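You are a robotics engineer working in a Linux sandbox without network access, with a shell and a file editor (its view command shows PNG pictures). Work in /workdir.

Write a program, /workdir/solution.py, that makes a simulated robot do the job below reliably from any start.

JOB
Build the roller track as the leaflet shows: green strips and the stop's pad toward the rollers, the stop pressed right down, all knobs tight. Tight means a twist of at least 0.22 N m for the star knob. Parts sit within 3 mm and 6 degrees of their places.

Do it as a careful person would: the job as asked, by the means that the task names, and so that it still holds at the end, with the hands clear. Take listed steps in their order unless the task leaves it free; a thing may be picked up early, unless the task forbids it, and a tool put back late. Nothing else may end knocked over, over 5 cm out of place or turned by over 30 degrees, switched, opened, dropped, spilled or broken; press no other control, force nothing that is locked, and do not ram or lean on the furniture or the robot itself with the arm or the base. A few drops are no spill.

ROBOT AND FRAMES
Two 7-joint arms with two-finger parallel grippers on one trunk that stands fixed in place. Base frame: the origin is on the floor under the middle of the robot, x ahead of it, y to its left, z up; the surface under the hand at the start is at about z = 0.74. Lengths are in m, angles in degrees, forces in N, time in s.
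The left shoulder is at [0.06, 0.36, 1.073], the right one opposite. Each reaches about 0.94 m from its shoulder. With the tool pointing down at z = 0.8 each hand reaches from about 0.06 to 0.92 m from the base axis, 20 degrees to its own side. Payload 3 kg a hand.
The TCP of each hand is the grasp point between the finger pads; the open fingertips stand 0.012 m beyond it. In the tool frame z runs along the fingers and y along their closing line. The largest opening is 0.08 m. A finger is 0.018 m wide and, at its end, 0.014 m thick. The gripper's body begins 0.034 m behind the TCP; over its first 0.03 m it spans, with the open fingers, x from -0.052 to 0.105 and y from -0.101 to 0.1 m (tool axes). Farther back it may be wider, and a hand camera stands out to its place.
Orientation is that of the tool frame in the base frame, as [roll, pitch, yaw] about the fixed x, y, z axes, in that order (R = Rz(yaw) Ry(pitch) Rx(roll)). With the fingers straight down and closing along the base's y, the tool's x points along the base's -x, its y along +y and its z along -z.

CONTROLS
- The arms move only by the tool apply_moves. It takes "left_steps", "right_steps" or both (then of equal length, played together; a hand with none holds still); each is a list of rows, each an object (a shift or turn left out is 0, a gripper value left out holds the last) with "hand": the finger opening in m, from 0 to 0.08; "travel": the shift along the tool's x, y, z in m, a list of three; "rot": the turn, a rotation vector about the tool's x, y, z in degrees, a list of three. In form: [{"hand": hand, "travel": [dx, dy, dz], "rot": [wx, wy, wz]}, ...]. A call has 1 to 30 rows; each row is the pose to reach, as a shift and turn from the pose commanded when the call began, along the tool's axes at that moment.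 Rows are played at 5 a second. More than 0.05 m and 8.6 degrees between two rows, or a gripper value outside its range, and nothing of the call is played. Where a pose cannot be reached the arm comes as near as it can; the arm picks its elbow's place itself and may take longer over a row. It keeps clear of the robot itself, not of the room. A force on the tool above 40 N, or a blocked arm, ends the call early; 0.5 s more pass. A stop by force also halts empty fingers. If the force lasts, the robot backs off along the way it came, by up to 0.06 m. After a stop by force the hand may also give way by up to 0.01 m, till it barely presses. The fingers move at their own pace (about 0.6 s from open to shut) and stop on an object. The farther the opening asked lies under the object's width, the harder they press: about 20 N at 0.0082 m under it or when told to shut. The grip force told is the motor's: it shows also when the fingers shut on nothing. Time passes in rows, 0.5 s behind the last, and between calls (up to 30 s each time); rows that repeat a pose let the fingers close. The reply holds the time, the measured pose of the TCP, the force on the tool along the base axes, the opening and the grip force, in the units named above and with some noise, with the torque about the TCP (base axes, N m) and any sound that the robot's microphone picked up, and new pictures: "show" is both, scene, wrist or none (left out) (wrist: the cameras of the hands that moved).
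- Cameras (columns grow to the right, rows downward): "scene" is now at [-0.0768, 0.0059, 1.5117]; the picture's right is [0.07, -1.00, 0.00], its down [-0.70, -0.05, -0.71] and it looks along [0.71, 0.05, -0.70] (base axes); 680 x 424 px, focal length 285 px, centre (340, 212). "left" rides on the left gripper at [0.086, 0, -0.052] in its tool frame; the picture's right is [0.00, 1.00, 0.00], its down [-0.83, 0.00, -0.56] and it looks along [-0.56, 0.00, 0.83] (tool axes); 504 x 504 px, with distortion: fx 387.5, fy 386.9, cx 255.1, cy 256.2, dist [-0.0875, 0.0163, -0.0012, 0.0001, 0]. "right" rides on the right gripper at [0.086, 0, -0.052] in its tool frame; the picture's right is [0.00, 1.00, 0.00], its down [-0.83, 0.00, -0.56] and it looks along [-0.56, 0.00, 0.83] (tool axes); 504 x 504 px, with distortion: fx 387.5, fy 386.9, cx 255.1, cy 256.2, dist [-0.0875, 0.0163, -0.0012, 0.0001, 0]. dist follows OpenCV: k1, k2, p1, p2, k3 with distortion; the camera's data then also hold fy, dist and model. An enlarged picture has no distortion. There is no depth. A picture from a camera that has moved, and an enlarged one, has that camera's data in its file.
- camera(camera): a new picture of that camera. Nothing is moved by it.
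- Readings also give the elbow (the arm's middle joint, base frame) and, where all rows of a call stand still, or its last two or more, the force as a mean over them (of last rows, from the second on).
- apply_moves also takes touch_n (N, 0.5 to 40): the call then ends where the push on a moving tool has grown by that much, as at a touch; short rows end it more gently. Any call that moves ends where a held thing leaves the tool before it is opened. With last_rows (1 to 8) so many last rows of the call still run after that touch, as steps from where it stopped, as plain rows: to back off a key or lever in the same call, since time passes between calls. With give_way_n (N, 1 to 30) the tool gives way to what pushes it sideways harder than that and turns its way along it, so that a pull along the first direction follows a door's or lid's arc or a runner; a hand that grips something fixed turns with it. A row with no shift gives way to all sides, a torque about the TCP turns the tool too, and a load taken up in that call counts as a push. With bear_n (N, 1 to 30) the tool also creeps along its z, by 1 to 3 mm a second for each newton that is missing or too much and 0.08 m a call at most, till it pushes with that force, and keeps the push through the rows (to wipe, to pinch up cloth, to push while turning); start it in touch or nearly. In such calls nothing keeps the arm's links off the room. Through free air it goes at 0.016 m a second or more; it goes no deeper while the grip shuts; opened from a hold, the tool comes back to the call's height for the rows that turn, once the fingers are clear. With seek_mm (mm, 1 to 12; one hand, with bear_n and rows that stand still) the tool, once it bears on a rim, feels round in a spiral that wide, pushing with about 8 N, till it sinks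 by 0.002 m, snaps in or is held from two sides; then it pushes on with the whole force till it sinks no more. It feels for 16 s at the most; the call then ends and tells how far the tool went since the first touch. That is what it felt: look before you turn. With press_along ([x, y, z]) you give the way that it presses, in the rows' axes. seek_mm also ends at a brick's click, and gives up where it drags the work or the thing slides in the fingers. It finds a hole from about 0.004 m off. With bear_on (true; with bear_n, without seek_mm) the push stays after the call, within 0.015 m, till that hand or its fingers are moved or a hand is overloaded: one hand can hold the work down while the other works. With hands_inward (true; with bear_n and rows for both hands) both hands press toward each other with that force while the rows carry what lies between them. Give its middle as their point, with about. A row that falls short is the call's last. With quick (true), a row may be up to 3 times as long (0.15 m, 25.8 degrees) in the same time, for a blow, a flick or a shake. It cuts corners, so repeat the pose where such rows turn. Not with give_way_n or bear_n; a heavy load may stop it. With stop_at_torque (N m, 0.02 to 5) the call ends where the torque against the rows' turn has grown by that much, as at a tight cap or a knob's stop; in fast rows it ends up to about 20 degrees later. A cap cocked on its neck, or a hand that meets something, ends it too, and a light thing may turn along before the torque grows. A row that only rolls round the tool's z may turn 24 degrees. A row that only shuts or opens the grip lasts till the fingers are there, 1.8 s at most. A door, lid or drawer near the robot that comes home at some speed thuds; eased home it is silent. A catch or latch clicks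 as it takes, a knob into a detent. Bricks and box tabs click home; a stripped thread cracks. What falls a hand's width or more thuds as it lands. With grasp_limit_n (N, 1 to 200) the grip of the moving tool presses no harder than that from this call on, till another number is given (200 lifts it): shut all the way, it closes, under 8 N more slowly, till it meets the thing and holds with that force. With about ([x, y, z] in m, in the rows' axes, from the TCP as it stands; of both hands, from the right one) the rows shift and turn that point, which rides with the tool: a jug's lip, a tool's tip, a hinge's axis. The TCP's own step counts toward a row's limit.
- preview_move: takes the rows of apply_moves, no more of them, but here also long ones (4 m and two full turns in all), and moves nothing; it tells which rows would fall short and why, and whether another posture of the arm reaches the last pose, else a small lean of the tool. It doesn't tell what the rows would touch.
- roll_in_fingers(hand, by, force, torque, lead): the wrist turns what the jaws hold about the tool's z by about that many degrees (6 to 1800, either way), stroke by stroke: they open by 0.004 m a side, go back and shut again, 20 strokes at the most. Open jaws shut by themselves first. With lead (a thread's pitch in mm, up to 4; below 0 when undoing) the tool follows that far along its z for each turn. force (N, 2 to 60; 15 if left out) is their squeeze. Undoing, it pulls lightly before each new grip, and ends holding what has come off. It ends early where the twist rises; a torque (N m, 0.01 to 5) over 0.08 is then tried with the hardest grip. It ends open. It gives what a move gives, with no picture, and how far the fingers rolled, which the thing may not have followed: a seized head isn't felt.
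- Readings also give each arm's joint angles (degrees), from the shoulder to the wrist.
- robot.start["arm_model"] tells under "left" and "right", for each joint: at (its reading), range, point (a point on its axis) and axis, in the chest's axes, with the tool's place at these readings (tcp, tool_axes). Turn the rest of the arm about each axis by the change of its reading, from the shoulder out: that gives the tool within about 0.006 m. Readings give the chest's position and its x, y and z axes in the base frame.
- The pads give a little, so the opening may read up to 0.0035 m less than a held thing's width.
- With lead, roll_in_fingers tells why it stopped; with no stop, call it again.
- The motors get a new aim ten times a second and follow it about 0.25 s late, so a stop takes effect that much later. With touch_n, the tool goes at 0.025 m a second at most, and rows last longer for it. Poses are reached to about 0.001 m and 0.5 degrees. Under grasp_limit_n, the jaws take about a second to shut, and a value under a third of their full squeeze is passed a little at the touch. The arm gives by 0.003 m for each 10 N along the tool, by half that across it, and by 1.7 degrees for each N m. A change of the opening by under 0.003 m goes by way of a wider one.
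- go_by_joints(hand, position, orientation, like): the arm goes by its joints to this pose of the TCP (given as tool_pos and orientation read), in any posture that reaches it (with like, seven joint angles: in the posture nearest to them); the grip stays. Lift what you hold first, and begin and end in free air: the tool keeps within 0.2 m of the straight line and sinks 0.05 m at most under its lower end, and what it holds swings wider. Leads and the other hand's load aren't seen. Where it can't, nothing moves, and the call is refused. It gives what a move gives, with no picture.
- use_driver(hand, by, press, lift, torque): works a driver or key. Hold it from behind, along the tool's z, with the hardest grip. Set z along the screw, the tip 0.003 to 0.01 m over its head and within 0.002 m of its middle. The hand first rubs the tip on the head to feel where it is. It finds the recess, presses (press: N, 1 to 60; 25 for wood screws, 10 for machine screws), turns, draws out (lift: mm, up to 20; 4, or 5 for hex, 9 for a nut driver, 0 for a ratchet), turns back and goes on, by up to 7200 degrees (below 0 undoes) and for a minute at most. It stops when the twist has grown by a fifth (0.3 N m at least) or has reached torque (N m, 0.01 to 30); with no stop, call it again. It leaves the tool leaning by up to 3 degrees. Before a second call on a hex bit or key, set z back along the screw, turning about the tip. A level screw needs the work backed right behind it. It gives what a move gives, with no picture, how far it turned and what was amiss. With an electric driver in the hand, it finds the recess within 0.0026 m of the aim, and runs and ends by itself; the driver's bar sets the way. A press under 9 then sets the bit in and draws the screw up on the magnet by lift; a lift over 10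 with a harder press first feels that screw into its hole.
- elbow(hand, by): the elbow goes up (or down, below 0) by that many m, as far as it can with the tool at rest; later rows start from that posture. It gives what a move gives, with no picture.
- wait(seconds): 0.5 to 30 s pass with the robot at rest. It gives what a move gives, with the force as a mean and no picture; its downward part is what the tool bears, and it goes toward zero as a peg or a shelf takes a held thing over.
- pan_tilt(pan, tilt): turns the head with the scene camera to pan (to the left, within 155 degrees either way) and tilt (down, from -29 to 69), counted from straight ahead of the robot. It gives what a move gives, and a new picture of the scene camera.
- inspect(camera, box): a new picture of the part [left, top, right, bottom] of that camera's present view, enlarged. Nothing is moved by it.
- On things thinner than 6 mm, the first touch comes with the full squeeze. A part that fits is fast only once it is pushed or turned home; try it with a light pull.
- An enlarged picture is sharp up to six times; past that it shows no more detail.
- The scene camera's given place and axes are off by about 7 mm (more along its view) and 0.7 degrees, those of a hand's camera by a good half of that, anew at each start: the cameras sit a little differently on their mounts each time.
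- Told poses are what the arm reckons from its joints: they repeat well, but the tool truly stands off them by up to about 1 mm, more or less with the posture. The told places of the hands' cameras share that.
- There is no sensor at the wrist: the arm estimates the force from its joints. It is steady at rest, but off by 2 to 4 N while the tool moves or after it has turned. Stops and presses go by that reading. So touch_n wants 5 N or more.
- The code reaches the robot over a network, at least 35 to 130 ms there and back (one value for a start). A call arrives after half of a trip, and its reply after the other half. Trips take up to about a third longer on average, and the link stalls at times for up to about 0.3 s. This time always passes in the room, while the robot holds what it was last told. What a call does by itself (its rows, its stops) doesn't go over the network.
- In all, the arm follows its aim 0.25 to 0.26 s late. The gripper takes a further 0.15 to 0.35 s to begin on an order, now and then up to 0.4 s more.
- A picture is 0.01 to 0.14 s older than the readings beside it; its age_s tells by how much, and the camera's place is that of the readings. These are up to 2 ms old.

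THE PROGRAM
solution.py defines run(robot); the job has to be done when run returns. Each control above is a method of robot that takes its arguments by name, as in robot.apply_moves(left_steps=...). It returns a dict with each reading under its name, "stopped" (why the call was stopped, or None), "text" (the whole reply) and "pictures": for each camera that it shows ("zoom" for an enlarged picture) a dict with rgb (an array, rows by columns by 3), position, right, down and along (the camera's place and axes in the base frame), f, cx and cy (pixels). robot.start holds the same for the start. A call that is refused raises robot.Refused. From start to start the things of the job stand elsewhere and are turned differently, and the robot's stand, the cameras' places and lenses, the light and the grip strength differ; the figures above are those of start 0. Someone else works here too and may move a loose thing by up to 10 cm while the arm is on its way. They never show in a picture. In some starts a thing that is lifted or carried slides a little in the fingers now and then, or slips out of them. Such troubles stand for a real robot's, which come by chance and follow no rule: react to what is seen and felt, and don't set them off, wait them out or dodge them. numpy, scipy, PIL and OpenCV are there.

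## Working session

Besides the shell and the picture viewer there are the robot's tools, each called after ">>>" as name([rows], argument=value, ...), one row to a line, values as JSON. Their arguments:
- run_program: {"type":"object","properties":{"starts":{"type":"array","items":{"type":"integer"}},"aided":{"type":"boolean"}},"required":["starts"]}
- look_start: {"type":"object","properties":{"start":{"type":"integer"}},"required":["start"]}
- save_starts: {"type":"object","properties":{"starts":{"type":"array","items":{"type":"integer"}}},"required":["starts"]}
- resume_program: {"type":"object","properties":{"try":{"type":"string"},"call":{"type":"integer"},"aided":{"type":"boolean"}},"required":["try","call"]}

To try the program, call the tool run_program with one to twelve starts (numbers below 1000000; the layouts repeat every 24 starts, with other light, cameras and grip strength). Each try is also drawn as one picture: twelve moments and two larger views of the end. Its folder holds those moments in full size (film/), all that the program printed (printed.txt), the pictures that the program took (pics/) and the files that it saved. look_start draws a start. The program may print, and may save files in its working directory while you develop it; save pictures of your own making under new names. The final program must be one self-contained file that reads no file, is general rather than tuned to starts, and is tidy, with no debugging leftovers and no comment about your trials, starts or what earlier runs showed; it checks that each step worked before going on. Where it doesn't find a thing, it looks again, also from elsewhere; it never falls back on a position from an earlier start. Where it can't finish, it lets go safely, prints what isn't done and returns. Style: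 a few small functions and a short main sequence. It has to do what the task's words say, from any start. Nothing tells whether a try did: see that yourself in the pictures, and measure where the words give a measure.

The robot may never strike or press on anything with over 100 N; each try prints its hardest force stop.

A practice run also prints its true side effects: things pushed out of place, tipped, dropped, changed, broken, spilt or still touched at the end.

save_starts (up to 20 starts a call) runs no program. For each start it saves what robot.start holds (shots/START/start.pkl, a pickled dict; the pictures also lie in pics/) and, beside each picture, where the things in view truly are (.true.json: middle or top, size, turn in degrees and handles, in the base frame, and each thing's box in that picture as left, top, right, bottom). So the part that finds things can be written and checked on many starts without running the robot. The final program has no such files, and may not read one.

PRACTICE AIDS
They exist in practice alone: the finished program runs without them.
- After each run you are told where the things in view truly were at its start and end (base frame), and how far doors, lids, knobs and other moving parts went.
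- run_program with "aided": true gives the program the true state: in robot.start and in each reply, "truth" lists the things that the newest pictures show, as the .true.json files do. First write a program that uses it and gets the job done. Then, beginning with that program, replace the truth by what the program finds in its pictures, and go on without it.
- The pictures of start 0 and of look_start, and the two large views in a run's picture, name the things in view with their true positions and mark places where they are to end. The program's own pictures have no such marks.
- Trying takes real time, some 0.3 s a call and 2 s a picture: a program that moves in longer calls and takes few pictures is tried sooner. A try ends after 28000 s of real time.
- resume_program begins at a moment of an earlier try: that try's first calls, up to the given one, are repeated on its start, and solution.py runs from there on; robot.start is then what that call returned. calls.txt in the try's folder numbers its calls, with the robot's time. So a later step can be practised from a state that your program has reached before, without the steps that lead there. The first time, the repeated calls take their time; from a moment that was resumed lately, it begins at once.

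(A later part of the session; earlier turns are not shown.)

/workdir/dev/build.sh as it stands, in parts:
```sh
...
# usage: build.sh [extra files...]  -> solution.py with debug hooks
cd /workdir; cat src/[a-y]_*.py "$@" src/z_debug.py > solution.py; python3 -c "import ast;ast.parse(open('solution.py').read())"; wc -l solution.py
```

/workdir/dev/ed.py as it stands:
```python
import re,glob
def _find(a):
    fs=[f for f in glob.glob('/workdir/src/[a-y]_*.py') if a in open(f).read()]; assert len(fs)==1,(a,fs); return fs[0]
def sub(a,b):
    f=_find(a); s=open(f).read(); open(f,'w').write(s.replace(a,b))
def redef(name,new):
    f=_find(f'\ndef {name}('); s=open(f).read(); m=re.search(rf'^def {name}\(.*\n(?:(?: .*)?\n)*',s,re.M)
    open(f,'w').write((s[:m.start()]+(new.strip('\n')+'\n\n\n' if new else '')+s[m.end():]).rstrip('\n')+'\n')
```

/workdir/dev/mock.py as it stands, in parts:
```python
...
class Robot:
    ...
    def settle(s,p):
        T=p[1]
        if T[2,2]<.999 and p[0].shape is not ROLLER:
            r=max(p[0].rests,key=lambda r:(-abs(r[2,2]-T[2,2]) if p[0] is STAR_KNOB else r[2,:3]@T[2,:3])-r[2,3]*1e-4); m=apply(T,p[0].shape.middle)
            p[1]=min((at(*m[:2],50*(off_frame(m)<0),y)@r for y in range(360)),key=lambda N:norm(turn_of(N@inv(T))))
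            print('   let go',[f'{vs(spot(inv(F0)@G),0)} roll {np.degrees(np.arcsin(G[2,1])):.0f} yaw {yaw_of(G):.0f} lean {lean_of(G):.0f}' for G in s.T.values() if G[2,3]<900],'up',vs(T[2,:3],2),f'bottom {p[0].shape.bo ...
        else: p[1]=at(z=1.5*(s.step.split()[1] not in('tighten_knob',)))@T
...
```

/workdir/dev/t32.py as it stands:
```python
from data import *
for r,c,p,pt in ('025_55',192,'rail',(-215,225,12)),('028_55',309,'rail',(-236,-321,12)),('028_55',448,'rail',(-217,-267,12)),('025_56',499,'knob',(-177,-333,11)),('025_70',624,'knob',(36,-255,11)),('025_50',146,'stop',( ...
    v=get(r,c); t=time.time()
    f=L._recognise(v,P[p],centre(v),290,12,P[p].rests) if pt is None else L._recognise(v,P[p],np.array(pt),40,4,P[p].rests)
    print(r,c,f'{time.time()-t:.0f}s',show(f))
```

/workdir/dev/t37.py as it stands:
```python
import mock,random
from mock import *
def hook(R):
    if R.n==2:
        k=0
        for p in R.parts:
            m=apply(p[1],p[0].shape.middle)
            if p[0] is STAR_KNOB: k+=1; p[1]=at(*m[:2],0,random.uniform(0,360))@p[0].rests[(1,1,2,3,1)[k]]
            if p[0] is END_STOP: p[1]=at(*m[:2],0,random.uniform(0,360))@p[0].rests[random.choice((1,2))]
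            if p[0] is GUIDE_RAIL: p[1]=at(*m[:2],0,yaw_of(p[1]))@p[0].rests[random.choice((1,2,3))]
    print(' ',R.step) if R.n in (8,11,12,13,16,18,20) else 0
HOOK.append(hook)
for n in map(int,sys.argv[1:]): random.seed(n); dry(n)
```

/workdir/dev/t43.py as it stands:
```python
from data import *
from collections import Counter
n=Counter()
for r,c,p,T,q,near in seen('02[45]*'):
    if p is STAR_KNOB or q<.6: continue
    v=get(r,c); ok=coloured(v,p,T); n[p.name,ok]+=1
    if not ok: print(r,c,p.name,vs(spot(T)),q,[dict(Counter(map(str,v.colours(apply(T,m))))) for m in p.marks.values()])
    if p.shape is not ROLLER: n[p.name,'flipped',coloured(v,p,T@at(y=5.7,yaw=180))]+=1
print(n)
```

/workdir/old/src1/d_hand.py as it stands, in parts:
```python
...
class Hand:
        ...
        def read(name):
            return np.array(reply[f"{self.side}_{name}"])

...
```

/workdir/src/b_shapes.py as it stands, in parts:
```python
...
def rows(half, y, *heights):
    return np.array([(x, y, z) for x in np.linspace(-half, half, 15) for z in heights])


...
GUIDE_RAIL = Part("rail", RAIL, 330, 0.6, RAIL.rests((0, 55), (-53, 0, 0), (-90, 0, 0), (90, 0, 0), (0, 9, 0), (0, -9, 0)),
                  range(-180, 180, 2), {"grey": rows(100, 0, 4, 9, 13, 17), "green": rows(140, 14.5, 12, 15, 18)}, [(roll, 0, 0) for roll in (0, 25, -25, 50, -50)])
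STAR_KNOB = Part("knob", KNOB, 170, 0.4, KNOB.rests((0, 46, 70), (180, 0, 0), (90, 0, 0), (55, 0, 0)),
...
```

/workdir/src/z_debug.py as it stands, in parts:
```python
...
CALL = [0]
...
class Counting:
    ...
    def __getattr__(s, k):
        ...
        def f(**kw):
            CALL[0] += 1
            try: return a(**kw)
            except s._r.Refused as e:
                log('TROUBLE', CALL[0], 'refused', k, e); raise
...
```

```bash
cd /workdir/dev && export OMP_NUM_THREADS=1 && python3 - <<'E'
from ed import *
sub('rows(100, 0, 4, 9, 13, 17)','rows(100, 0, *range(3, 20, 2))')
E
(python3 t43.py > ../tmp/t43.txt 2>&1 &) ; python3 t32.py; tail -20 ../tmp/t43.txt; python3 t37.py 1 2 2>&1 | cut -c1-170 | head -70
```

```text
025_55 192 13s [-229 228 9]-104 up[-0.01 -0.80 0.60]:0.82
028_55 309 5s [-230 -303 11]-17 up[-0.00 1.00 0.01]:0.86
028_55 448 4s [-213 -248 10]-12 up[-0.01 1.00 -0.00]:0.84
025_56 499 4s [-177 -334 20]60 up[0.01 0.02 -1.00]:0.50
025_70 624 3s [37 -256 21]-153 up[0.00 0.01 -1.00]:0.48
025_50 146 1s [25 469 -0]-15 up[-0.00 -0.00 1.00]:0.78
028_55 311 83s [-231 -302 9]-17 up[0.01 1.00 0.02]:0.82
Counter({('steel roller', True): 125, ('rail', True): 90, ('rail', 'flipped', False): 90, ('stop', True): 70, ('stop', 'flipped', True): 70, ('red roller', True): 37})
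  8 pass_stop
   let go ['[-79 -0 104] roll -0 yaw -90 lean 62'] up [-1.00 0.00 0.00] bottom 49 -> [-1.00 0.00 0.00]
   let go ['[-79 -0 118] roll 0 yaw -90 lean 62'] up [-0.47 -0.00 0.88] bottom 49 -> [0.00 0.00 1.00]
  11 fit_far_rail
   let go ['[-203 246 57] roll 50 yaw 96 lean -0'] up [0.00 -0.64 0.77] bottom 42 -> [0.00 -0.80 0.60]
   let go ['[-201 246 28] roll 25 yaw 96 lean 0'] up [-0.00 -0.47 0.88] bottom 11 -> [0.00 -0.80 0.60]
   let go ['[-199 246 28] roll 25 yaw 96 lean 0'] up [-0.00 -0.47 0.88] bottom 11 -> [0.00 -0.80 0.60]
   let go ['[-197 247 28] roll 25 yaw 96 lean 0'] up [-0.00 -0.47 0.88] bottom 11 -> [0.00 -0.80 0.60]
   let go ['[-195 247 28] roll 25 yaw 96 lean 0'] up [-0.00 -0.47 0.88] bottom 11 -> [0.00 -0.80 0.60]
   let go ['[-192 247 28] roll 25 yaw 96 lean -0'] up [-0.00 -0.47 0.88] bottom 11 -> [0.00 -0.80 0.60]
   let go ['[-190 247 28] roll 25 yaw 96 lean 0'] up [-0.00 -0.47 0.88] bottom 11 -> [0.00 -0.80 0.60]
   let go ['[-188 248 28] roll 25 yaw 96 lean 0'] up [-0.00 -0.47 0.88] bottom 11 -> [0.00 -0.80 0.60]
   let go ['[-186 248 28] roll 25 yaw 96 lean 0'] up [-0.00 -0.47 0.88] bottom 11 -> [0.00 -0.80 0.60]
   let go ['[-184 248 28] roll 25 yaw 96 lean 0'] up [-0.00 -0.47 0.88] bottom 11 -> [0.00 -0.80 0.60]
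   let go ['[-182 248 28] roll 25 yaw 96 lean 0'] up [-0.00 -0.47 0.88] bottom 11 -> [0.00 -0.80 0.60]
   let go ['[-180 248 28] roll 25 yaw 96 lean 0'] up [0.00 -0.47 0.88] bottom 11 -> [0.00 -0.80 0.60]
   let go ['[-177 249 28] roll 25 yaw 96 lean 0'] up [-0.00 -0.47 0.88] bottom 11 -> [0.00 -0.80 0.60]
   let go ['[-175 249 28] roll 25 yaw 96 lean 0'] up [-0.00 -0.47 0.88] bottom 11 -> [0.00 -0.80 0.60]
   let go ['[-173 249 28] roll 25 yaw 96 lean -0'] up [-0.00 -0.47 0.88] bottom 11 -> [0.00 -0.80 0.60]
   let go ['[-171 249 28] roll 25 yaw 96 lean -0'] up [-0.00 -0.47 0.88] bottom 11 -> [0.00 -0.80 0.60]
   let go ['[-169 250 28] roll 25 yaw 96 lean 0'] up [-0.00 -0.47 0.88] bottom 11 -> [0.00 -0.80 0.60]
   let go ['[-167 250 28] roll 25 yaw 96 lean -0'] up [-0.00 -0.47 0.88] bottom 11 -> [0.00 -0.80 0.60]
   let go ['[-165 250 28] roll 25 yaw 96 lean 0'] up [-0.00 -0.47 0.88] bottom 11 -> [0.00 -0.80 0.60]
   let go ['[-163 250 28] roll 25 yaw 96 lean 0'] up [-0.00 -0.47 0.88] bottom 11 -> [0.00 -0.80 0.60]
   let go ['[-160 250 28] roll 25 yaw 96 lean -0'] up [-0.00 -0.47 0.88] bottom 11 -> [0.00 -0.80 0.60]
   let go ['[-158 251 28] roll 25 yaw 96 lean -0'] up [-0.00 -0.47 0.88] bottom 11 -> [0.00 -0.80 0.60]
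   let go ['[-156 251 28] roll 25 yaw 96 lean 0'] up [-0.00 -0.47 0.88] bottom 11 -> [0.00 -0.80 0.60]
   let go ['[-154 251 28] roll 25 yaw 96 lean 0'] up [-0.00 -0.47 0.88] bottom 11 -> [0.00 -0.80 0.60]
1 359 2288 ['fit_far_rail: the rail stays lying badly', 'fit_far_rail: the rail stays lying badly', 'fit_far_rail: the rail stays lying badly', 'fit_far_rail: the rail st
    8 pass_stop: left reach [-119 19 190]111
  8 pass_stop
   let go ['[-79 0 104] roll -0 yaw -90 lean 62'] up [-1.00 0.00 0.00] bottom 49 -> [-1.00 0.00 0.00]
   let go ['[-79 -0 118] roll -0 yaw -90 lean 62'] up [-0.47 0.00 0.88] bottom 49 -> [0.00 0.00 1.00]
  11 fit_far_rail
   let go ['[-253 283 28] roll -25 yaw -92 lean 0'] up [0.00 -0.47 0.88] bottom 11 -> [0.00 -0.80 0.60]
   let go ['[-251 283 28] roll -25 yaw -92 lean -0'] up [-0.00 -0.47 0.88] bottom 11 -> [0.00 -0.80 0.60]
   let go ['[-249 283 28] roll -25 yaw -92 lean -0'] up [0.00 -0.47 0.88] bottom 11 -> [0.00 -0.80 0.60]
   let go ['[-247 283 28] roll -25 yaw -92 lean -0'] up [-0.00 -0.47 0.88] bottom 11 -> [0.00 -0.80 0.60]
   let go ['[-244 283 28] roll -25 yaw -92 lean 0'] up [0.00 -0.47 0.88] bottom 11 -> [0.00 -0.80 0.60]
   let go ['[-242 283 28] roll -25 yaw -92 lean -0'] up [-0.00 -0.47 0.88] bottom 11 -> [0.00 -0.80 0.60]
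   let go ['[-240 283 28] roll -25 yaw -92 lean 0'] up [-0.00 -0.47 0.88] bottom 11 -> [0.00 -0.80 0.60]
   let go ['[-238 282 28] roll -25 yaw -92 lean 0'] up [0.00 -0.47 0.88] bottom 11 -> [0.00 -0.80 0.60]
   let go ['[-236 282 28] roll -25 yaw -92 lean -0'] up [-0.00 -0.47 0.88] bottom 11 -> [0.00 -0.80 0.60]
   let go ['[-234 282 28] roll -25 yaw -92 lean 0'] up [0.00 -0.47 0.88] bottom 11 -> [0.00 -0.80 0.60]
   let go ['[-232 282 28] roll -25 yaw -92 lean 0'] up [0.00 -0.47 0.88] bottom 11 -> [0.00 -0.80 0.60]
   let go ['[-229 282 28] roll -25 yaw -92 lean 0'] up [0.00 -0.47 0.88] bottom 11 -> [0.00 -0.80 0.60]
   let go ['[-227 282 28] roll -25 yaw -92 lean -0'] up [-0.00 -0.47 0.88] bottom 11 -> [0.00 -0.80 0.60]
   let go ['[-225 282 28] roll -25 yaw -92 lean -0'] up [0.00 -0.47 0.88] bottom 11 -> [0.00 -0.80 0.60]
   let go ['[-223 282 28] roll -25 yaw -92 lean -0'] up [0.00 -0.47 0.88] bottom 11 -> [0.00 -0.80 0.60]
   let go ['[-221 282 28] roll -25 yaw -92 lean -0'] up [0.00 -0.47 0.88] bottom 11 -> [0.00 -0.80 0.60]
   let go ['[-219 282 28] roll -25 yaw -92 lean -0'] up [0.00 -0.47 0.88] bottom 11 -> [0.00 -0.80 0.60]
   let go ['[-217 282 28] roll -25 yaw -92 lean 0'] up [0.00 -0.47 0.88] bottom 11 -> [0.00 -0.80 0.60]
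   let go ['[-214 282 28] roll -25 yaw -92 lean 0'] up [0.00 -0.47 0.88] bottom 11 -> [0.00 -0.80 0.60]
   let go ['[-212 282 28] roll -25 yaw -92 lean 0'] up [0.00 -0.47 0.88] bottom 11 -> [0.00 -0.80 0.60]
   let go ['[-210 282 28] roll -25 yaw -92 lean 0'] up [0.00 -0.47 0.88] bottom 11 -> [0.00 -0.80 0.60]
   let go ['[-208 281 28] roll -25 yaw -92 lean 0'] up [0.00 -0.47 0.88] bottom 11 -> [0.00 -0.80 0.60]
   let go ['[-206 281 28] roll -25 yaw -92 lean 0'] up [0.00 -0.47 0.88] bottom 11 -> [0.00 -0.80 0.60]
   let go ['[-204 281 28] roll -25 yaw -92 lean -0'] up [-0.00 -0.47 0.88] bottom 11 -> [0.00 -0.80 0.60]
2 350 2936 ['fit_far_rail: the rail stays lying badly', 'fit_far_rail: the rail stays lying badly', 'fit_far_rail: the rail stays lying badly', 'fit_far_rail: the rail st
    8 pass_stop: left reach [-119 19 190]111
```

```bash
cd /workdir && export OMP_NUM_THREADS=1 && python3 - <<'E'
s=open('src/z_debug.py').read()
s=s.replace("            CALL[0] += 1\n","            CALL[0] += 1\n            assert CALL[0] < globals().get('CAP', 1200), 'call cap'\n")
open('src/z_debug.py','w').write(s)
s=open('dev/mock.py').read()
s=s.replace("-r[2,3]*1e-4)","-r[2,3]*1e-4+.25*(r[2,2]>.999)*(p[0] is GUIDE_RAIL))")
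open('dev/mock.py','w').write(s)
E
(cd dev; python3 t37.py 1 2>&1 | cut -c1-150 | head -24; python3 mock.py 0 5 | head); dev/build.sh; rm -rf tmp/src_029; cp -r src tmp/src_029
```

```text
  8 pass_stop
   let go ['[-79 -0 104] roll -0 yaw -90 lean 62'] up [-1.00 0.00 0.00] bottom 49 -> [-1.00 0.00 0.00]
   let go ['[-79 -0 118] roll 0 yaw -90 lean 62'] up [-0.47 -0.00 0.88] bottom 49 -> [0.00 0.00 1.00]
  11 fit_far_rail
   let go ['[-203 246 57] roll 50 yaw 96 lean -0'] up [0.00 -0.64 0.77] bottom 42 -> [0.00 0.00 1.00]
  12 fit_near_rail
   let go ['[-197 -219 28] roll -25 yaw -98 lean -0'] up [-0.00 -0.47 0.88] bottom 11 -> [0.00 0.00 1.00]
  13 pass_knob
   let go ['[-180 0 16] roll 0 yaw 180 lean -28'] up [0.00 0.17 0.98] bottom 3 -> [0.00 0.00 1.00]
  16 start_knob
  18 start_knob
   let go ['[-180 0 18] roll -0 yaw -0 lean 52'] up [0.98 -0.00 -0.17] bottom -1 -> [0.00 1.00 0.00]
   let go ['[-180 0 16] roll 0 yaw 180 lean -28'] up [-0.00 0.57 0.82] bottom 0 -> [0.00 0.00 1.00]
  20 start_knob
   let go ['[-180 0 18] roll -0 yaw 0 lean 52'] up [-0.49 0.85 -0.17] bottom -1 -> [0.00 1.00 0.00]
   let go ['[-180 -0 16] roll 0 yaw 180 lean -28'] up [0.00 0.57 0.82] bottom 0 -> [0.00 0.00 1.00]
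1 359 2549  
    8 pass_stop: left reach [-119 19 190]111
0 246 1695 
5 246 1681 
1083 solution.py
```

>>> run_program(starts=[72,73,74,75,76,77,78,79,80,81,82,83])

```text
start 72: the program ran to its end; ended at 2086 s after 811 calls; force stops 0; side effects: none; picture: runs/029_start72/film.png
truly, at the start (base frame, m): steel roller middle [0.714, 0.352, 0.76], turned -75.0 degrees; steel roller middle [0.743, 0.24, 0.76], turned -75.0 degrees; steel roller middle [0.813, -0.246, 0.76], turned -86.0 degrees; steel roller middle [0.817, -0.303, 0.76], turned -86.0 degrees; brake roller middle [0.729, 0.296, 0.76], turned -75.0 degrees; steel roller middle [0.82, -0.361, 0.76], turned -86.0 degrees; guide rail middle [0.554, 0.192, 0.75], turned -85.0 degrees; guide rail middle [0.606, -0.182, 0.75], turned -92.0 degrees; star knob middle [0.702, -0.509, 0.751], turned -118.0 degrees; star knob middle [0.66, -0.434, 0.751], turned -118.0 degrees; star knob middle [0.783, -0.434, 0.751], turned -103.0 degrees; star knob middle [0.9, -0.448, 0.751], turned -125.0 degrees; end stop middle [0.724, 0.467, 0.766], turned -83.0 degrees; roller cradle middle [0.729, 0.296, 0.749], turned -75.0 degrees; roller cradle middle [0.817, -0.303, 0.749], turned -86.0 degrees
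truly, at the end (base frame, m): steel roller middle [0.828, 0.096, 0.78], turned -90.0 degrees; steel roller middle [0.828, 0.152, 0.78], turned -90.0 degrees; steel roller middle [0.828, 0.04, 0.78], turned -90.0 degrees; steel roller middle [0.827, -0.128, 0.78], turned -90.0 degrees; brake roller middle [0.828, -0.073, 0.78], turned -90.0 degrees; steel roller middle [0.827, -0.016, 0.78], turned -90.0 degrees; guide rail middle [0.903, 0.012, 0.8], turned 90.0 degrees; guide rail middle [0.751, 0.012, 0.8], turned -90.0 degrees; star knob middle [0.748, 0.124, 0.821], turned -87.0 degrees; star knob middle [0.906, 0.124, 0.821], turned 170.0 degrees; star knob middle [0.748, -0.1, 0.821], turned -5.0 degrees; end stop middle [0.827, -0.174, 0.802], turned -90.0 degrees; roller cradle middle [0.73, 0.293, 0.749], turned -76.0 degrees; roller cradle middle [0.817, -0.3, 0.749], turned -87.0 degrees
fit_stop: stopped in row 8 (right hand): the held thing left the tool; the commanded pose is now the measured one
pass_knob: the knob isn't seen where it should be
start_knob: the knob isn't seen where it should be
start_knob: no loose knob is found within reach
start_knob: no loose knob is found within reach
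start_knob: no loose knob is found within reach
Not done: start_knob, tighten_knob

start 73: the program ran to its end; ended at 1620 s after 872 calls; force stops 0; side effects: none; picture: runs/029_start73/film.png
truly, at the start (base frame, m): steel roller middle [0.78, 0.354, 0.76], turned -95.0 degrees; steel roller middle [0.769, 0.238, 0.76], turned -95.0 degrees; steel roller middle [0.836, -0.239, 0.76], turned -98.0 degrees; steel roller middle [0.828, -0.297, 0.76], turned -98.0 degrees; brake roller middle [0.775, 0.296, 0.76], turned -95.0 degrees; steel roller middle [0.82, -0.354, 0.76], turned -98.0 degrees; guide rail middle [0.624, 0.258, 0.75], turned -84.0 degrees; guide rail middle [0.63, -0.208, 0.75], turned -98.0 degrees; star knob middle [0.586, -0.445, 0.751], turned -94.0 degrees; star knob middle [0.702, -0.36, 0.751], turned -100.0 degrees; star knob middle [0.697, -0.45, 0.751], turned -97.0 degrees; star knob middle [0.904, -0.47, 0.751], turned -72.0 degrees; end stop middle [0.817, 0.467, 0.766], turned -121.0 degrees; roller cradle middle [0.775, 0.296, 0.749], turned -95.0 degrees
truly, at the end (base frame, m): steel roller middle [0.827, 0.152, 0.78], turned -90.0 degrees; steel roller middle [0.827, 0.096, 0.78], turned -90.0 degrees; steel roller middle [0.827, -0.128, 0.78], turned -90.0 degrees; steel roller middle [0.828, -0.016, 0.78], turned -90.0 degrees; brake roller middle [0.827, -0.072, 0.78], turned -90.0 degrees; steel roller middle [0.828, 0.04, 0.78], turned -90.0 degrees; guide rail middle [0.903, 0.012, 0.8], turned 90.0 degrees; guide rail middle [0.751, 0.012, 0.8], turned -90.0 degrees; star knob middle [0.906, 0.124, 0.821], turned 180.0 degrees; star knob middle [0.748, -0.1, 0.821], turned 1.0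 degrees; star knob middle [0.748, 0.124, 0.821], turned -84.0 degrees; star knob middle [0.906, -0.1, 0.821], turned -83.0 degrees; end stop middle [0.827, -0.174, 0.802], turned -90.0 degrees; roller cradle middle [0.775, 0.296, 0.749], turned -95.0 degrees; roller cradle middle [0.829, -0.296, 0.749], turned -98.0 degrees
The roller track is built.

start 74: the program ran to its end; ended at 174 s after 91 calls; force stops 0; side effects: none; picture: runs/029_start74/film.png
truly, at the start (base frame, m): steel roller middle [0.728, 0.368, 0.76], turned -95.0 degrees; steel roller middle [0.718, 0.253, 0.76], turned -95.0 degrees; steel roller middle [0.723, -0.257, 0.76], turned -96.0 degrees; steel roller middle [0.717, -0.315, 0.76], turned -96.0 degrees; brake roller middle [0.723, 0.31, 0.76], turned -95.0 degrees; steel roller middle [0.71, -0.372, 0.76], turned -96.0 degrees; guide rail middle [0.574, 0.295, 0.75], turned -92.0 degrees; guide rail middle [0.552, -0.247, 0.75], turned -85.0 degrees; star knob middle [0.68, -0.506, 0.751], turned -100.0 degrees; star knob middle [0.716, -0.44, 0.751], turned -103.0 degrees; star knob middle [0.847, -0.329, 0.751], turned -60.0 degrees; star knob middle [0.91, -0.398, 0.751], turned -118.0 degrees; end stop middle [0.854, 0.484, 0.766], turned -105.0 degrees; roller cradle middle [0.723, 0.31, 0.749], turned -95.0 degrees; roller cradle middle [0.717, -0.315, 0.749], turned -96.0 degrees
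truly, at the end (base frame, m): steel roller middle [0.827, 0.152, 0.78], turned -90.0 degrees; steel roller middle [0.827, 0.096, 0.78], turned -90.0 degrees; steel roller middle [0.725, -0.258, 0.76], turned -96.0 degrees; steel roller middle [0.719, -0.316, 0.76], turned -96.0 degrees; brake roller middle [0.723, 0.309, 0.76], turned -95.0 degrees; steel roller middle [0.713, -0.373, 0.76], turned -96.0 degrees; guide rail middle [0.574, 0.295, 0.75], turned -92.0 degrees; guide rail middle [0.552, -0.247, 0.75], turned -85.0 degrees; star knob middle [0.68, -0.506, 0.751], turned -100.0 degrees; star knob middle [0.716, -0.44, 0.751], turned -103.0 degrees; star knob middle [0.847, -0.329, 0.751], turned -60.0 degrees; star knob middle [0.91, -0.398, 0.751], turned -118.0 degrees; end stop middle [0.854, 0.484, 0.766], turned -105.0 degrees; roller cradle middle [0.719, -0.316, 0.749], turned -96.0 degrees; roller cradle middle [0.723, 0.309, 0.749], turned -95.0 degrees
fit_roller: the fingers don't get round the steel roller
fit_roller: the fingers don't get round the steel roller
fit_roller: the fingers don't get round the steel roller
fit_roller: the fingers don't get round the steel roller
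Not done: fit_roller, pass_stop, fit_stop, press_stop, fit_far_rail, fit_near_rail, pass_knob, start_knob, tighten_knob

start 75: the program ran to its end; ended at 1743 s after 883 calls; force stops 0; side effects: none; picture: runs/029_start75/film.png
truly, at the start (base frame, m): steel roller middle [0.845, 0.357, 0.76], turned -116.0 degrees; steel roller middle [0.794, 0.252, 0.76], turned -116.0 degrees; steel roller middle [0.712, -0.254, 0.76], turned -90.0 degrees; steel roller middle [0.713, -0.312, 0.76], turned -90.0 degrees; brake roller middle [0.819, 0.304, 0.76], turned -116.0 degrees; steel roller middle [0.713, -0.37, 0.76], turned -90.0 degrees; guide rail middle [0.588, 0.271, 0.75], turned -101.0 degrees; guide rail middle [0.577, -0.242, 0.75], turned -96.0 degrees; star knob middle [0.624, -0.45, 0.751], turned -106.0 degrees; star knob middle [0.725, -0.5, 0.751], turned -80.0 degrees; star knob middle [0.851, -0.335, 0.751], turned -51.0 degrees; star knob middle [0.853, -0.483, 0.751], turned -106.0 degrees; end stop middle [0.754, 0.457, 0.766], turned -66.0 degrees; roller cradle middle [0.819, 0.304, 0.749], turned -116.0 degrees; roller cradle middle [0.713, -0.312, 0.749], turned -90.0 degrees
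truly, at the end (base frame, m): steel roller middle [0.826, 0.096, 0.78], turned -90.0 degrees; steel roller middle [0.827, 0.151, 0.78], turned -90.0 degrees; steel roller middle [0.828, 0.04, 0.78], turned -90.0 degrees; steel roller middle [0.828, -0.128, 0.78], turned -90.0 degrees; brake roller middle [0.827, -0.072, 0.78], turned -90.0 degrees; steel roller middle [0.827, -0.016, 0.78], turned -90.0 degrees; guide rail middle [0.903, 0.012, 0.8], turned 90.0 degrees; guide rail middle [0.751, 0.011, 0.8], turned -90.0 degrees; star knob middle [0.906, 0.124, 0.821], turned 129.0 degrees; star knob middle [0.748, 0.124, 0.821], turned -89.0 degrees; star knob middle [0.748, -0.1, 0.821], turned -33.0 degrees; star knob middle [0.906, -0.1, 0.821], turned -90.0 degrees; end stop middle [0.827, -0.174, 0.802], turned -90.0 degrees; roller cradle middle [0.713, -0.311, 0.749], turned -90.0 degrees; roller cradle middle [0.818, 0.301, 0.749], turned -116.0 degrees
The roller track is built.

start 76: the program ran to its end; ended at 1730 s after 879 calls; force stops 0; side effects: none; picture: runs/029_start76/film.png
truly, at the start (base frame, m): steel roller middle [0.798, 0.369, 0.76], turned -102.0 degrees; steel roller middle [0.774, 0.256, 0.76], turned -102.0 degrees; steel roller middle [0.779, -0.261, 0.76], turned -93.0 degrees; steel roller middle [0.776, -0.319, 0.76], turned -93.0 degrees; brake roller middle [0.786, 0.313, 0.76], turned -102.0 degrees; steel roller middle [0.773, -0.377, 0.76], turned -93.0 degrees; guide rail middle [0.597, 0.291, 0.75], turned -68.0 degrees; guide rail middle [0.589, -0.263, 0.75], turned -88.0 degrees; star knob middle [0.649, -0.412, 0.751], turned -76.0 degrees; star knob middle [0.708, -0.493, 0.751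], turned -94.0 degrees; star knob middle [0.799, -0.497, 0.751], turned -90.0 degrees; star knob middle [0.893, -0.374, 0.751], turned -108.0 degrees; end stop middle [0.826, 0.45, 0.766], turned -85.0 degrees; roller cradle middle [0.776, -0.319, 0.749], turned -93.0 degrees; roller cradle middle [0.786, 0.313, 0.749], turned -102.0 degrees
truly, at the end (base frame, m): steel roller middle [0.827, 0.152, 0.78], turned -90.0 degrees; steel roller middle [0.827, 0.096, 0.78], turned -90.0 degrees; steel roller middle [0.828, 0.04, 0.78], turned -90.0 degrees; steel roller middle [0.827, -0.128, 0.78], turned -90.0 degrees; brake roller middle [0.826, -0.072, 0.78], turned -90.0 degrees; steel roller middle [0.827, -0.016, 0.78], turned -90.0 degrees; guide rail middle [0.903, 0.012, 0.8], turned 90.0 degrees; guide rail middle [0.751, 0.012, 0.8], turned -90.0 degrees; star knob middle [0.906, 0.124, 0.821], turned -121.0 degrees; star knob middle [0.748, -0.1, 0.821], turned 2.0 degrees; star knob middle [0.906, -0.1, 0.821], turned -100.0 degrees; star knob middle [0.748, 0.124, 0.821], turned -86.0 degrees; end stop middle [0.827, -0.174, 0.802], turned -90.0 degrees; roller cradle middle [0.777, -0.32, 0.749], turned -93.0 degrees; roller cradle middle [0.786, 0.312, 0.749], turned -102.0 degrees
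The roller track is built.

start 77: the program ran to its end; ended at 1103 s after 352 calls; force stops 0; side effects: none; picture: runs/029_start77/film.png
truly, at the start (base frame, m): steel roller middle [0.755, 0.371, 0.76], turned -83.0 degrees; steel roller middle [0.77, 0.256, 0.76], turned -83.0 degrees; steel roller middle [0.767, -0.247, 0.76], turned -98.0 degrees; steel roller middle [0.759, -0.305, 0.76], turned -98.0 degrees; brake roller middle [0.762, 0.314, 0.76], turned -83.0 degrees; steel roller middle [0.75, -0.362, 0.76], turned -98.0 degrees; guide rail middle [0.573, 0.246, 0.75], turned -94.0 degrees; guide rail middle [0.586, -0.297, 0.75], turned -79.0 degrees; star knob middle [0.737, -0.516, 0.751], turned -82.0 degrees; star knob middle [0.714, -0.438, 0.751], turned -92.0 degrees; star knob middle [0.793, -0.451, 0.751], turned -78.0 degrees; star knob middle [0.878, -0.442, 0.751], turned -64.0 degrees; end stop middle [0.749, 0.455, 0.766], turned -98.0 degrees; roller cradle middle [0.762, 0.314, 0.749], turned -83.0 degrees; roller cradle middle [0.759, -0.305, 0.749], turned -98.0 degrees
truly, at the end (base frame, m): steel roller middle [0.827, 0.096, 0.78], turned -90.0 degrees; steel roller middle [0.828, 0.152, 0.78], turned -90.0 degrees; steel roller middle [0.827, -0.129, 0.78], turned -90.0 degrees; steel roller middle [0.827, 0.04, 0.78], turned -90.0 degrees; brake roller middle [0.828, -0.073, 0.78], turned -90.0 degrees; steel roller middle [0.827, -0.016, 0.78], turned -90.0 degrees; guide rail middle [0.903, 0.012, 0.8], turned 90.0 degrees; guide rail middle [0.751, 0.011, 0.8], turned -90.0 degrees; star knob middle [0.737, -0.516, 0.751], turned -82.0 degrees; star knob middle [0.953, 0.177, 0.756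], turned -50.0 degrees; star knob middle [0.793, -0.451, 0.751], turned -78.0 degrees; star knob middle [0.878, -0.442, 0.751], turned -64.0 degrees; end stop middle [0.827, -0.174, 0.802], turned -90.0 degrees; roller cradle middle [0.759, -0.305, 0.749], turned -98.0 degrees; roller cradle middle [0.762, 0.316, 0.749], turned -83.0 degrees
start_knob: the knob isn't seen where it should be
start_knob: no loose knob is found within reach
start_knob: no loose knob is found within reach
start_knob: no loose knob is found within reach
Not done: start_knob, tighten_knob

start 78: the program ran to its end; ended at 2116 s after 772 calls; force stops 0; side effects: none; picture: runs/029_start78/film.png
truly, at the start (base frame, m): steel roller middle [0.783, 0.378, 0.76], turned -88.0 degrees; steel roller middle [0.786, 0.262, 0.76], turned -88.0 degrees; steel roller middle [0.774, -0.25, 0.76], turned -106.0 degrees; steel roller middle [0.759, -0.306, 0.76], turned -106.0 degrees; brake roller middle [0.785, 0.32, 0.76], turned -88.0 degrees; steel roller middle [0.743, -0.361, 0.76], turned -106.0 degrees; guide rail middle [0.615, 0.156, 0.75], turned -82.0 degrees; guide rail middle [0.585, -0.186, 0.75], turned -89.0 degrees; star knob middle [0.599, -0.451, 0.751], turned -87.0 degrees; star knob middle [0.654, -0.476, 0.751], turned -121.0 degrees; star knob middle [0.784, -0.466, 0.751], turned -107.0 degrees; star knob middle [0.889, -0.418, 0.751], turned -112.0 degrees; end stop middle [0.79, 0.469, 0.766], turned -56.0 degrees; roller cradle middle [0.759, -0.306, 0.749], turned -106.0 degrees; roller cradle middle [0.785, 0.32, 0.749], turned -88.0 degrees
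truly, at the end (base frame, m): steel roller middle [0.827, 0.152, 0.78], turned -90.0 degrees; steel roller middle [0.827, 0.096, 0.78], turned -90.0 degrees; steel roller middle [0.826, 0.04, 0.78], turned -90.0 degrees; steel roller middle [0.827, -0.128, 0.78], turned -90.0 degrees; brake roller middle [0.828, -0.072, 0.78], turned -90.0 degrees; steel roller middle [0.827, -0.016, 0.78], turned -90.0 degrees; guide rail middle [0.903, 0.012, 0.8], turned 90.0 degrees; guide rail middle [0.751, 0.012, 0.8], turned -90.0 degrees; star knob middle [0.906, 0.124, 0.821], turned -112.0 degrees; star knob middle [0.748, -0.1, 0.821], turned 1.0 degrees; star knob middle [0.748, 0.124, 0.821], turned -86.0 degrees; star knob middle [0.973, -0.375, 0.751], turned -114.0 degrees; end stop middle [0.827, -0.174, 0.802], turned -90.0 degrees; roller cradle middle [0.759, -0.304, 0.749], turned -106.0 degrees; roller cradle middle [0.785, 0.321, 0.749], turned -89.0 degrees
start_knob: the knob isn't seen where it should be
start_knob: no loose knob is found within reach
start_knob: no loose knob is found within reach
start_knob: no loose knob is found within reach
start_knob: no loose knob is found within reach
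Not done: start_knob, tighten_knob

start 79: the program ran to its end; ended at 2465 s after 844 calls; force stops 0; side effects: none; picture: runs/029_start79/film.png
truly, at the start (base frame, m): steel roller middle [0.826, 0.338, 0.76], turned -92.0 degrees; steel roller middle [0.823, 0.222, 0.76], turned -92.0 degrees; steel roller middle [0.819, -0.257, 0.76], turned -74.0 degrees; steel roller middle [0.836, -0.313, 0.76], turned -74.0 degrees; brake roller middle [0.825, 0.28, 0.76], turned -92.0 degrees; steel roller middle [0.852, -0.369, 0.76], turned -74.0 degrees; guide rail middle [0.598, 0.239, 0.75], turned -105.0 degrees; guide rail middle [0.592, -0.342, 0.75], turned -98.0 degrees; star knob middle [0.669, -0.423, 0.751], turned -91.0 degrees; star knob middle [0.829, -0.507, 0.751], turned -114.0 degrees; star knob middle [0.788, -0.449, 0.751], turned -96.0 degrees; star knob middle [0.727, -0.465, 0.751], turned -113.0 degrees; end stop middle [0.721, 0.465, 0.766], turned -129.0 degrees; roller cradle middle [0.825, 0.28, 0.749], turned -92.0 degrees
truly, at the end (base frame, m): steel roller middle [0.827, 0.152, 0.78], turned -90.0 degrees; steel roller middle [0.827, 0.096, 0.78], turned -90.0 degrees; steel roller middle [0.828, 0.04, 0.78], turned -90.0 degrees; steel roller middle [0.828, -0.129, 0.78], turned -90.0 degrees; brake roller middle [0.827, -0.072, 0.78], turned -90.0 degrees; steel roller middle [0.827, -0.016, 0.78], turned -90.0 degrees; guide rail middle [0.903, 0.012, 0.8], turned 90.0 degrees; guide rail middle [0.751, 0.012, 0.8], turned -90.0 degrees; star knob middle [0.678, -0.374, 0.753], turned -59.0 degrees; star knob middle [0.748, 0.124, 0.821], turned -93.0 degrees; star knob middle [0.748, -0.1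, 0.821], turned 1.0 degrees; star knob middle [0.906, 0.124, 0.821], turned 162.0 degrees; end stop middle [0.827, -0.174, 0.802], turned -90.0 degrees; roller cradle middle [0.836, -0.313, 0.749], turned -74.0 degrees; roller cradle middle [0.825, 0.277, 0.749], turned -91.0 degrees
fit_roller: stopped in row 7 (right hand): the held thing left the tool; the commanded pose is now the measured one
pass_knob: the knob has slipped out
start_knob: stopped in row 22 (right hand): the held thing left the tool; the commanded pose is now the measured one
start_knob: no loose knob is found within reach
start_knob: no loose knob is found within reach
start_knob: no loose knob is found within reach
start_knob: no loose knob is found within reach
Not done: start_knob, tighten_knob

start 80: the program ran to its end; ended at 983 s after 527 calls; force stops 0; side effects: none; picture: runs/029_start80/film.png
truly, at the start (base frame, m): steel roller middle [0.752, 0.363, 0.76], turned -93.0 degrees; steel roller middle [0.745, 0.247, 0.76], turned -93.0 degrees; steel roller middle [0.736, -0.248, 0.76], turned -91.0 degrees; steel roller middle [0.735, -0.306, 0.76], turned -91.0 degrees; brake roller middle [0.748, 0.305, 0.76], turned -93.0 degrees; steel roller middle [0.734, -0.364, 0.76], turned -91.0 degrees; guide rail middle [0.633, 0.183, 0.75], turned -91.0 degrees; guide rail middle [0.59, -0.202, 0.75], turned -90.0 degrees; star knob middle [0.563, -0.431, 0.751], turned -99.0 degrees; star knob middle [0.686, -0.457, 0.751], turned -107.0 degrees; star knob middle [0.766, -0.488, 0.751], turned -112.0 degrees; star knob middle [0.864, -0.33, 0.751], turned -103.0 degrees; end stop middle [0.657, 0.447, 0.766], turned -79.0 degrees; roller cradle middle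 [0.748, 0.305, 0.749], turned -93.0 degrees; roller cradle middle [0.735, -0.306, 0.749], turned -91.0 degrees
truly, at the end (base frame, m): steel roller middle [0.827, 0.152, 0.78], turned -90.0 degrees; steel roller middle [0.828, 0.096, 0.78], turned -90.0 degrees; steel roller middle [0.828, -0.016, 0.78], turned -90.0 degrees; steel roller middle [0.827, -0.128, 0.78], turned -90.0 degrees; brake roller middle [0.828, -0.072, 0.78], turned -90.0 degrees; steel roller middle [0.827, 0.04, 0.78], turned -90.0 degrees; guide rail middle [0.903, 0.011, 0.8], turned 90.0 degrees; guide rail middle [0.751, 0.012, 0.8], turned -90.0 degrees; star knob middle [0.906, 0.124, 0.821], turned -171.0 degrees; star knob middle [0.709, -0.201, 0.756], turned -56.0 degrees; star knob middle [0.766, -0.488, 0.751], turned -112.0 degrees; star knob middle [0.864, -0.329, 0.751], turned -90.0 degrees; end stop middle [0.827, -0.174, 0.802], turned -90.0 degrees; roller cradle middle [0.736, -0.304, 0.749], turned -91.0 degrees; roller cradle middle [0.749, 0.304, 0.749], turned -93.0 degrees
start_knob: stopped in row 11 (right hand): the held thing left the tool; the commanded pose is now the measured one
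start_knob: the fingers don't get round the knob
start_knob: stopped in row 19 (right hand): the held thing left the tool; the commanded pose is now the measured one
start_knob: the knob isn't seen where it should be
Not done: start_knob, tighten_knob

start 81: the program ran to its end; ended at 1783 s after 900 calls; force stops 0; side effects: none; picture: runs/029_start81/film.png
truly, at the start (base frame, m): steel roller middle [0.8, 0.353, 0.76], turned -104.0 degrees; steel roller middle [0.772, 0.241, 0.76], turned -104.0 degrees; steel roller middle [0.721, -0.242, 0.76], turned -92.0 degrees; steel roller middle [0.719, -0.3, 0.76], turned -92.0 degrees; brake roller middle [0.786, 0.297, 0.76], turned -104.0 degrees; steel roller middle [0.717, -0.358, 0.76], turned -92.0 degrees; guide rail middle [0.63, 0.306, 0.75], turned -90.0 degrees; guide rail middle [0.576, -0.251, 0.75], turned -95.0 degrees; star knob middle [0.638, -0.446, 0.751], turned -64.0 degrees; star knob middle [0.842, -0.35, 0.751], turned -72.0 degrees; star knob middle [0.778, -0.474, 0.751], turned -71.0 degrees; star knob middle [0.886, -0.451, 0.751], turned -96.0 degrees; end stop middle [0.754, 0.464, 0.766], turned -86.0 degrees; roller cradle middle [0.786, 0.297, 0.749], turned -104.0 degrees; roller cradle middle [0.719, -0.3, 0.749], turned -92.0 degrees
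truly, at the end (base frame, m): steel roller middle [0.827, 0.152, 0.78], turned -90.0 degrees; steel roller middle [0.827, 0.096, 0.78], turned -90.0 degrees; steel roller middle [0.828, 0.04, 0.78], turned -90.0 degrees; steel roller middle [0.827, -0.128, 0.78], turned -90.0 degrees; brake roller middle [0.828, -0.072, 0.78], turned -90.0 degrees; steel roller middle [0.828, -0.016, 0.78], turned -90.0 degrees; guide rail middle [0.904, 0.012, 0.8], turned 90.0 degrees; guide rail middle [0.751, 0.012, 0.8], turned -90.0 degrees; star knob middle [0.906, 0.124, 0.821], turned -115.0 degrees; star knob middle [0.748, -0.1, 0.821], turned 65.0 degrees; star knob middle [0.748, 0.124, 0.821], turned -81.0 degrees; star knob middle [0.906, -0.1, 0.821], turned -83.0 degrees; end stop middle [0.827, -0.174, 0.802], turned -90.0 degrees; roller cradle middle [0.719, -0.3, 0.749], turned -91.0 degrees; roller cradle middle [0.787, 0.298, 0.749], turned -105.0 degrees
fit_far_rail: the rail isn't seen where it should be
fit_far_rail: the rail isn't seen where it should be
The roller track is built.

start 82: the program ran to its end; ended at 1192 s after 418 calls; force stops 0; side effects: none; picture: runs/029_start82/film.png
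truly, at the start (base frame, m): steel roller middle [0.736, 0.354, 0.76], turned -88.0 degrees; steel roller middle [0.74, 0.238, 0.76], turned -88.0 degrees; steel roller middle [0.791, -0.268, 0.76], turned -78.0 degrees; steel roller middle [0.803, -0.324, 0.76], turned -78.0 degrees; brake roller middle [0.738, 0.296, 0.76], turned -88.0 degrees; steel roller middle [0.815, -0.381, 0.76], turned -78.0 degrees; guide rail middle [0.622, 0.186, 0.75], turned -90.0 degrees; guide rail middle [0.596, -0.178, 0.75], turned -100.0 degrees; star knob middle [0.571, -0.392, 0.751], turned -99.0 degrees; star knob middle [0.712, -0.472, 0.751], turned -59.0 degrees; star knob middle [0.784, -0.495, 0.751], turned -112.0 degrees; star knob middle [0.867, -0.484, 0.751], turned -55.0 degrees; end stop middle [0.673, 0.433, 0.766], turned -96.0 degrees; roller cradle middle [0.803, -0.324, 0.749], turned -78.0 degrees; roller cradle middle [0.738, 0.296, 0.749], turned -88.0 degrees
truly, at the end (base frame, m): steel roller middle [0.827, 0.096, 0.78], turned -90.0 degrees; steel roller middle [0.827, 0.152, 0.78], turned -90.0 degrees; steel roller middle [0.826, -0.128, 0.78], turned -90.0 degrees; steel roller middle [0.827, 0.04, 0.78], turned -90.0 degrees; brake roller middle [0.826, -0.072, 0.78], turned -90.0 degrees; steel roller middle [0.827, -0.016, 0.78], turned -90.0 degrees; guide rail middle [0.903, 0.012, 0.8], turned 90.0 degrees; guide rail middle [0.751, 0.012, 0.8], turned -90.0 degrees; star knob middle [0.64, 0.007, 0.753], turned -19.0 degrees; star knob middle [0.712, -0.472, 0.751], turned -59.0 degrees; star knob middle [0.784, -0.495, 0.751], turned -112.0 degrees; star knob middle [0.867, -0.484, 0.751], turned -55.0 degrees; end stop middle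 [0.827, -0.174, 0.802], turned -90.0 degrees; roller cradle middle [0.739, 0.294, 0.749], turned -88.0 degrees; roller cradle middle [0.803, -0.323, 0.749], turned -78.0 degrees
start_knob: the knob isn't seen where it should be
start_knob: the knob isn't seen where it should be
start_knob: no loose knob is found within reach
start_knob: no loose knob is found within reach
Not done: start_knob, tighten_knob

start 83: the program ran to its end; ended at 619 s after 267 calls; force stops 0; side effects: none; picture: runs/029_start83/film.png
truly, at the start (base frame, m): steel roller middle [0.758, 0.348, 0.76], turned -68.0 degrees; steel roller middle [0.801, 0.24, 0.76], turned -68.0 degrees; steel roller middle [0.837, -0.237, 0.76], turned -93.0 degrees; steel roller middle [0.833, -0.295, 0.76], turned -93.0 degrees; brake roller middle [0.779, 0.294, 0.76], turned -68.0 degrees; steel roller middle [0.83, -0.353, 0.76], turned -93.0 degrees; guide rail middle [0.563, 0.192, 0.75], turned -90.0 degrees; guide rail middle [0.583, -0.236, 0.75], turned -105.0 degrees; star knob middle [0.66, -0.431, 0.751], turned -88.0 degrees; star knob middle [0.687, -0.338, 0.751], turned -127.0 degrees; star knob middle [0.721, -0.47, 0.751], turned -116.0 degrees; star knob middle [0.797, -0.433, 0.751], turned -66.0 degrees; end stop middle [0.848, 0.473, 0.766], turned -65.0 degrees; roller cradle middle [0.779, 0.294, 0.749], turned -68.0 degrees
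truly, at the end (base frame, m): steel roller middle [0.828, 0.152, 0.78], turned -90.0 degrees; steel roller middle [0.828, 0.096, 0.78], turned -90.0 degrees; steel roller middle [0.827, 0.04, 0.78], turned -90.0 degrees; steel roller middle [0.827, -0.128, 0.78], turned -90.0 degrees; brake roller middle [0.828, -0.073, 0.78], turned -90.0 degrees; steel roller middle [0.828, -0.016, 0.78], turned -90.0 degrees; guide rail middle [0.805, 0.188, 0.796], turned 90.0 degrees; guide rail middle [0.583, -0.236, 0.75], turned -105.0 degrees; star knob middle [0.66, -0.431, 0.751], turned -88.0 degrees; star knob middle [0.687, -0.338, 0.751], turned -127.0 degrees; star knob middle [0.721, -0.47, 0.751], turned -116.0 degrees; star knob middle [0.797, -0.433, 0.751], turned -66.0 degrees; end stop middle [0.827, -0.174, 0.802], turned -90.0 degrees; roller cradle middle [0.781, 0.309, 0.749], turned -63.0 degrees; roller cradle middle [0.834, -0.297, 0.749], turned -94.0 degrees
fit_roller: the fingers don't get round the steel roller
fit_far_rail: the rail isn't seen where it should be
fit_far_rail: the rail has moved
fit_far_rail: the rail has moved
fit_far_rail: the fingers don't hold the rail
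Not done: fit_far_rail, fit_near_rail, pass_knob, start_knob, tighten_knob
```

```bash
cd /workdir && dev/lb 029_start74 52 91 | cut -c1-150 | head -40; echo; grep -h TROUBLE runs/029_start83/log.txt; for s in 72 77 78 79 80 81 82; do echo $s $(grep -h "TROUBLE\|left the tool" runs/029_start$s/log.txt | cut -c1-14 | tr -d '\n'); done
```

```text
  m 0052_l ROLLER n8 d [0.3 -0.3 -0.6] [-0.1 -0.7 0.1] at [-0.2 139.5 59.8] [-0.1 -0.6 0.1] q 0.52 F[0 0.2 0.2]0.76
 #53 l 95 [-8.4 141.1 41.6] -0.1 8.6 F [-2.2 2.5 0] w 29.2 29
  m 0054_l ROLLER n2 d [0.8 -0.1 -1.7] [0 -2.4 0.3] at [1 139.5 38.6] [-0.2 -2.6 0.3] q 0.62 F[0.1 0 -0.1]0.81
 #55 l 97.2 [-8.4 141.2 41.7] -0.1 8.7 F [-1 2.3 -1.7] w 39.1 0.1
 #56 l 98.6 [-9 140.7 99.8] -0.1 8.7 F [-0.2 2.4 -1.6] w 39.1 0.1
  m 0057_l ROLLER n2 d [-0.1 0.1 0.1] [0 0 0] at [-0.1 140.1 40.1] [0 0 0] q 0.78 F[0.4 -0.3 -0.9]0.69
STEP 4 fit_roller right call 57 09:58:16
 #58 l 100.5 [-9.5 141.1 199.6] 0.4 9 F [-1.8 2.2 -1.1] w 79.9 0
 #59 l 102.9 [-200.3 400.1 260.2] 90.1 0.1 F [0.7 3.8 -0.6] w 79.9 0.2
 #60 r 104.6 [-89.8 -350.2 331.8] -90 25.2 F [-1.7 0.3 -1.6] w 80 0.2
 seen 0061_r steel roller [-110.4 -386.7 18]-6:0.72 [-104.2 -328.4 17.9]-6:0.66 [-98.1 -270.3 18]-6:0.54
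 #62 r 112 [-110 -268 163.3] -7.2 22.2 F [0.5 -0.7 1.8] w 80 0
 seen 0063_r steel roller [-99.3 -270.8 18.8]-6:0.71
 #64 r 115.4 [-121.4 -268.4 65.9] -7.2 22.2 F [0.1 2 -0.6] w 46 0
 #65 r 118.1 [-120.6 -269 25.7] -7.1 22.2 F [-1 -2.7 3] w 46 0.5 TOUCH
 #66 r 118.8 [-120.9 -268.9 25.4] -7 22.3 F [0.2 -0.9 8.3] w 46 0.1
 #67 r 120.5 [-121.2 -268.5 25.5] -7 22.3 F [0.4 0.4 0.2] w 49.9 0.1
 #68 r 122.1 [-121.4 -268.8 81.2] -7.2 22.3 F [0.6 0.7 -2.5] w 50 0
 #69 r 124.1 [-109.8 -269.2 163.4] -10.6 21.2 F [-1.3 0.5 -3] w 80 0.1
 seen 0070_r steel roller [-99.3 -271.5 19.2]-6:0.81
 #71 r 127.4 [-120.6 -268.5 66.6] -3.6 22.7 F [2.3 1 -3.5] w 46 0.2
 #72 r 130.2 [-119.7 -268.2 26] -3.6 22.7 F [-1.6 0.2 1] w 46 0.1 TOUCH
 #73 r 131 [-120 -268.2 25.5] -3.8 22.9 F [-0.8 -0.6 8.8] w 45.8 0.1
 #74 r 132.8 [-120.2 -268.4 25.8] -3.8 22.8 F [-0.4 -0.2 0] w 49.8 0
 #75 r 134.2 [-121.2 -267.8 81.3] -3.6 22.9 F [1.3 0.4 1.2] w 49.8 0
 #76 r 140.7 [-86.1 -272.3 163.7] 176.3 22 F [-1.2 0.1 1.6] w 79.8 0.1
 seen 0077_r steel roller [-100.8 -269.1 18.9]-6:0.66
 #78 r 147.9 [-122.7 -267.8 67.2] -10.8 24.9 F [0.6 -0.7 0.5] w 45.8 0.2
 #79 r 150.4 [-122.9 -268.7 30.9] -10.8 24.8 F [-0.9 -0.6 2.5] w 45.8 0.2 TOUCH
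 #80 r 151.5 [-122.9 -267.4 30.8] -10.9 24.9 F [-2.2 -0.6 1.5] w 45.8 0 TOUCH
 #81 r 152.4 [-122.7 -267.6 31.6] -11.1 25.1 F [0 -0.5 0.7] w 49.7 0.1
 #82 r 154 [-123.2 -267.8 90.3] -11.1 25 F [-1.3 -0.5 -2] w 49.8 0.1
 #83 r 160.2 [-88.9 -269.5 164.2] 176.3 21.9 F [-3.3 0.5 1.8] w 79.8 0.1
 seen 0084_r steel roller [-99.9 -269.6 19]-6:0.73
 #85 r 163.3 [-77.9 -272.2 66] 176.8 22.8 F [-2.8 1 1.1] w 45.8 0.1
 #86 r 166 [-77.2 -271.4 27.1] 176.7 22.7 F [-0.5 0.7 1.3] w 45.7 0 TOUCH
 #87 r 167.1 [-76.8 -271.5 27.1] 176.5 22.7 F [-0.9 0.2 1.5] w 45.8 0.5 TOUCH
 #88 r 168.4 [-77.7 -271.4 27.3] 176.5 22.7 F [0.1 0 0.8] w 49.7 0
 #89 r 170 [-77.3 -272.4 86.5] 176.5 22.7 F [0.7 1.7 -2] w 49.7 0
 #90 r 171.2 [-77.7 -272.7 200.3] 176.6 22.8 F [0.6 1.3 -0.9] w 79.7 0.1

TROUBLE 210 the rail isn't seen where it should be
TROUBLE 227 the rail has moved
TROUBLE 243 the rail has moved
TROUBLE 260 the fingers don't hold the rail
72 #185 r 334.3TROUBLE 185 stTROUBLE 292 thTROUBLE 747 th
77 TROUBLE 294 th
78 TROUBLE 495 th
79 #72 r 122.7 TROUBLE 72 sto #284 r 523.6TROUBLE 284 stTROUBLE 284 th #604 r 1215.TROUBLE 604 st
80 #489 r 875.0TROUBLE 489 st #505 r 905.9TROUBLE 505 stTROUBLE 520 th
81 TROUBLE 189 thTROUBLE 228 th
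82 TROUBLE 300 thTROUBLE 335 th
```

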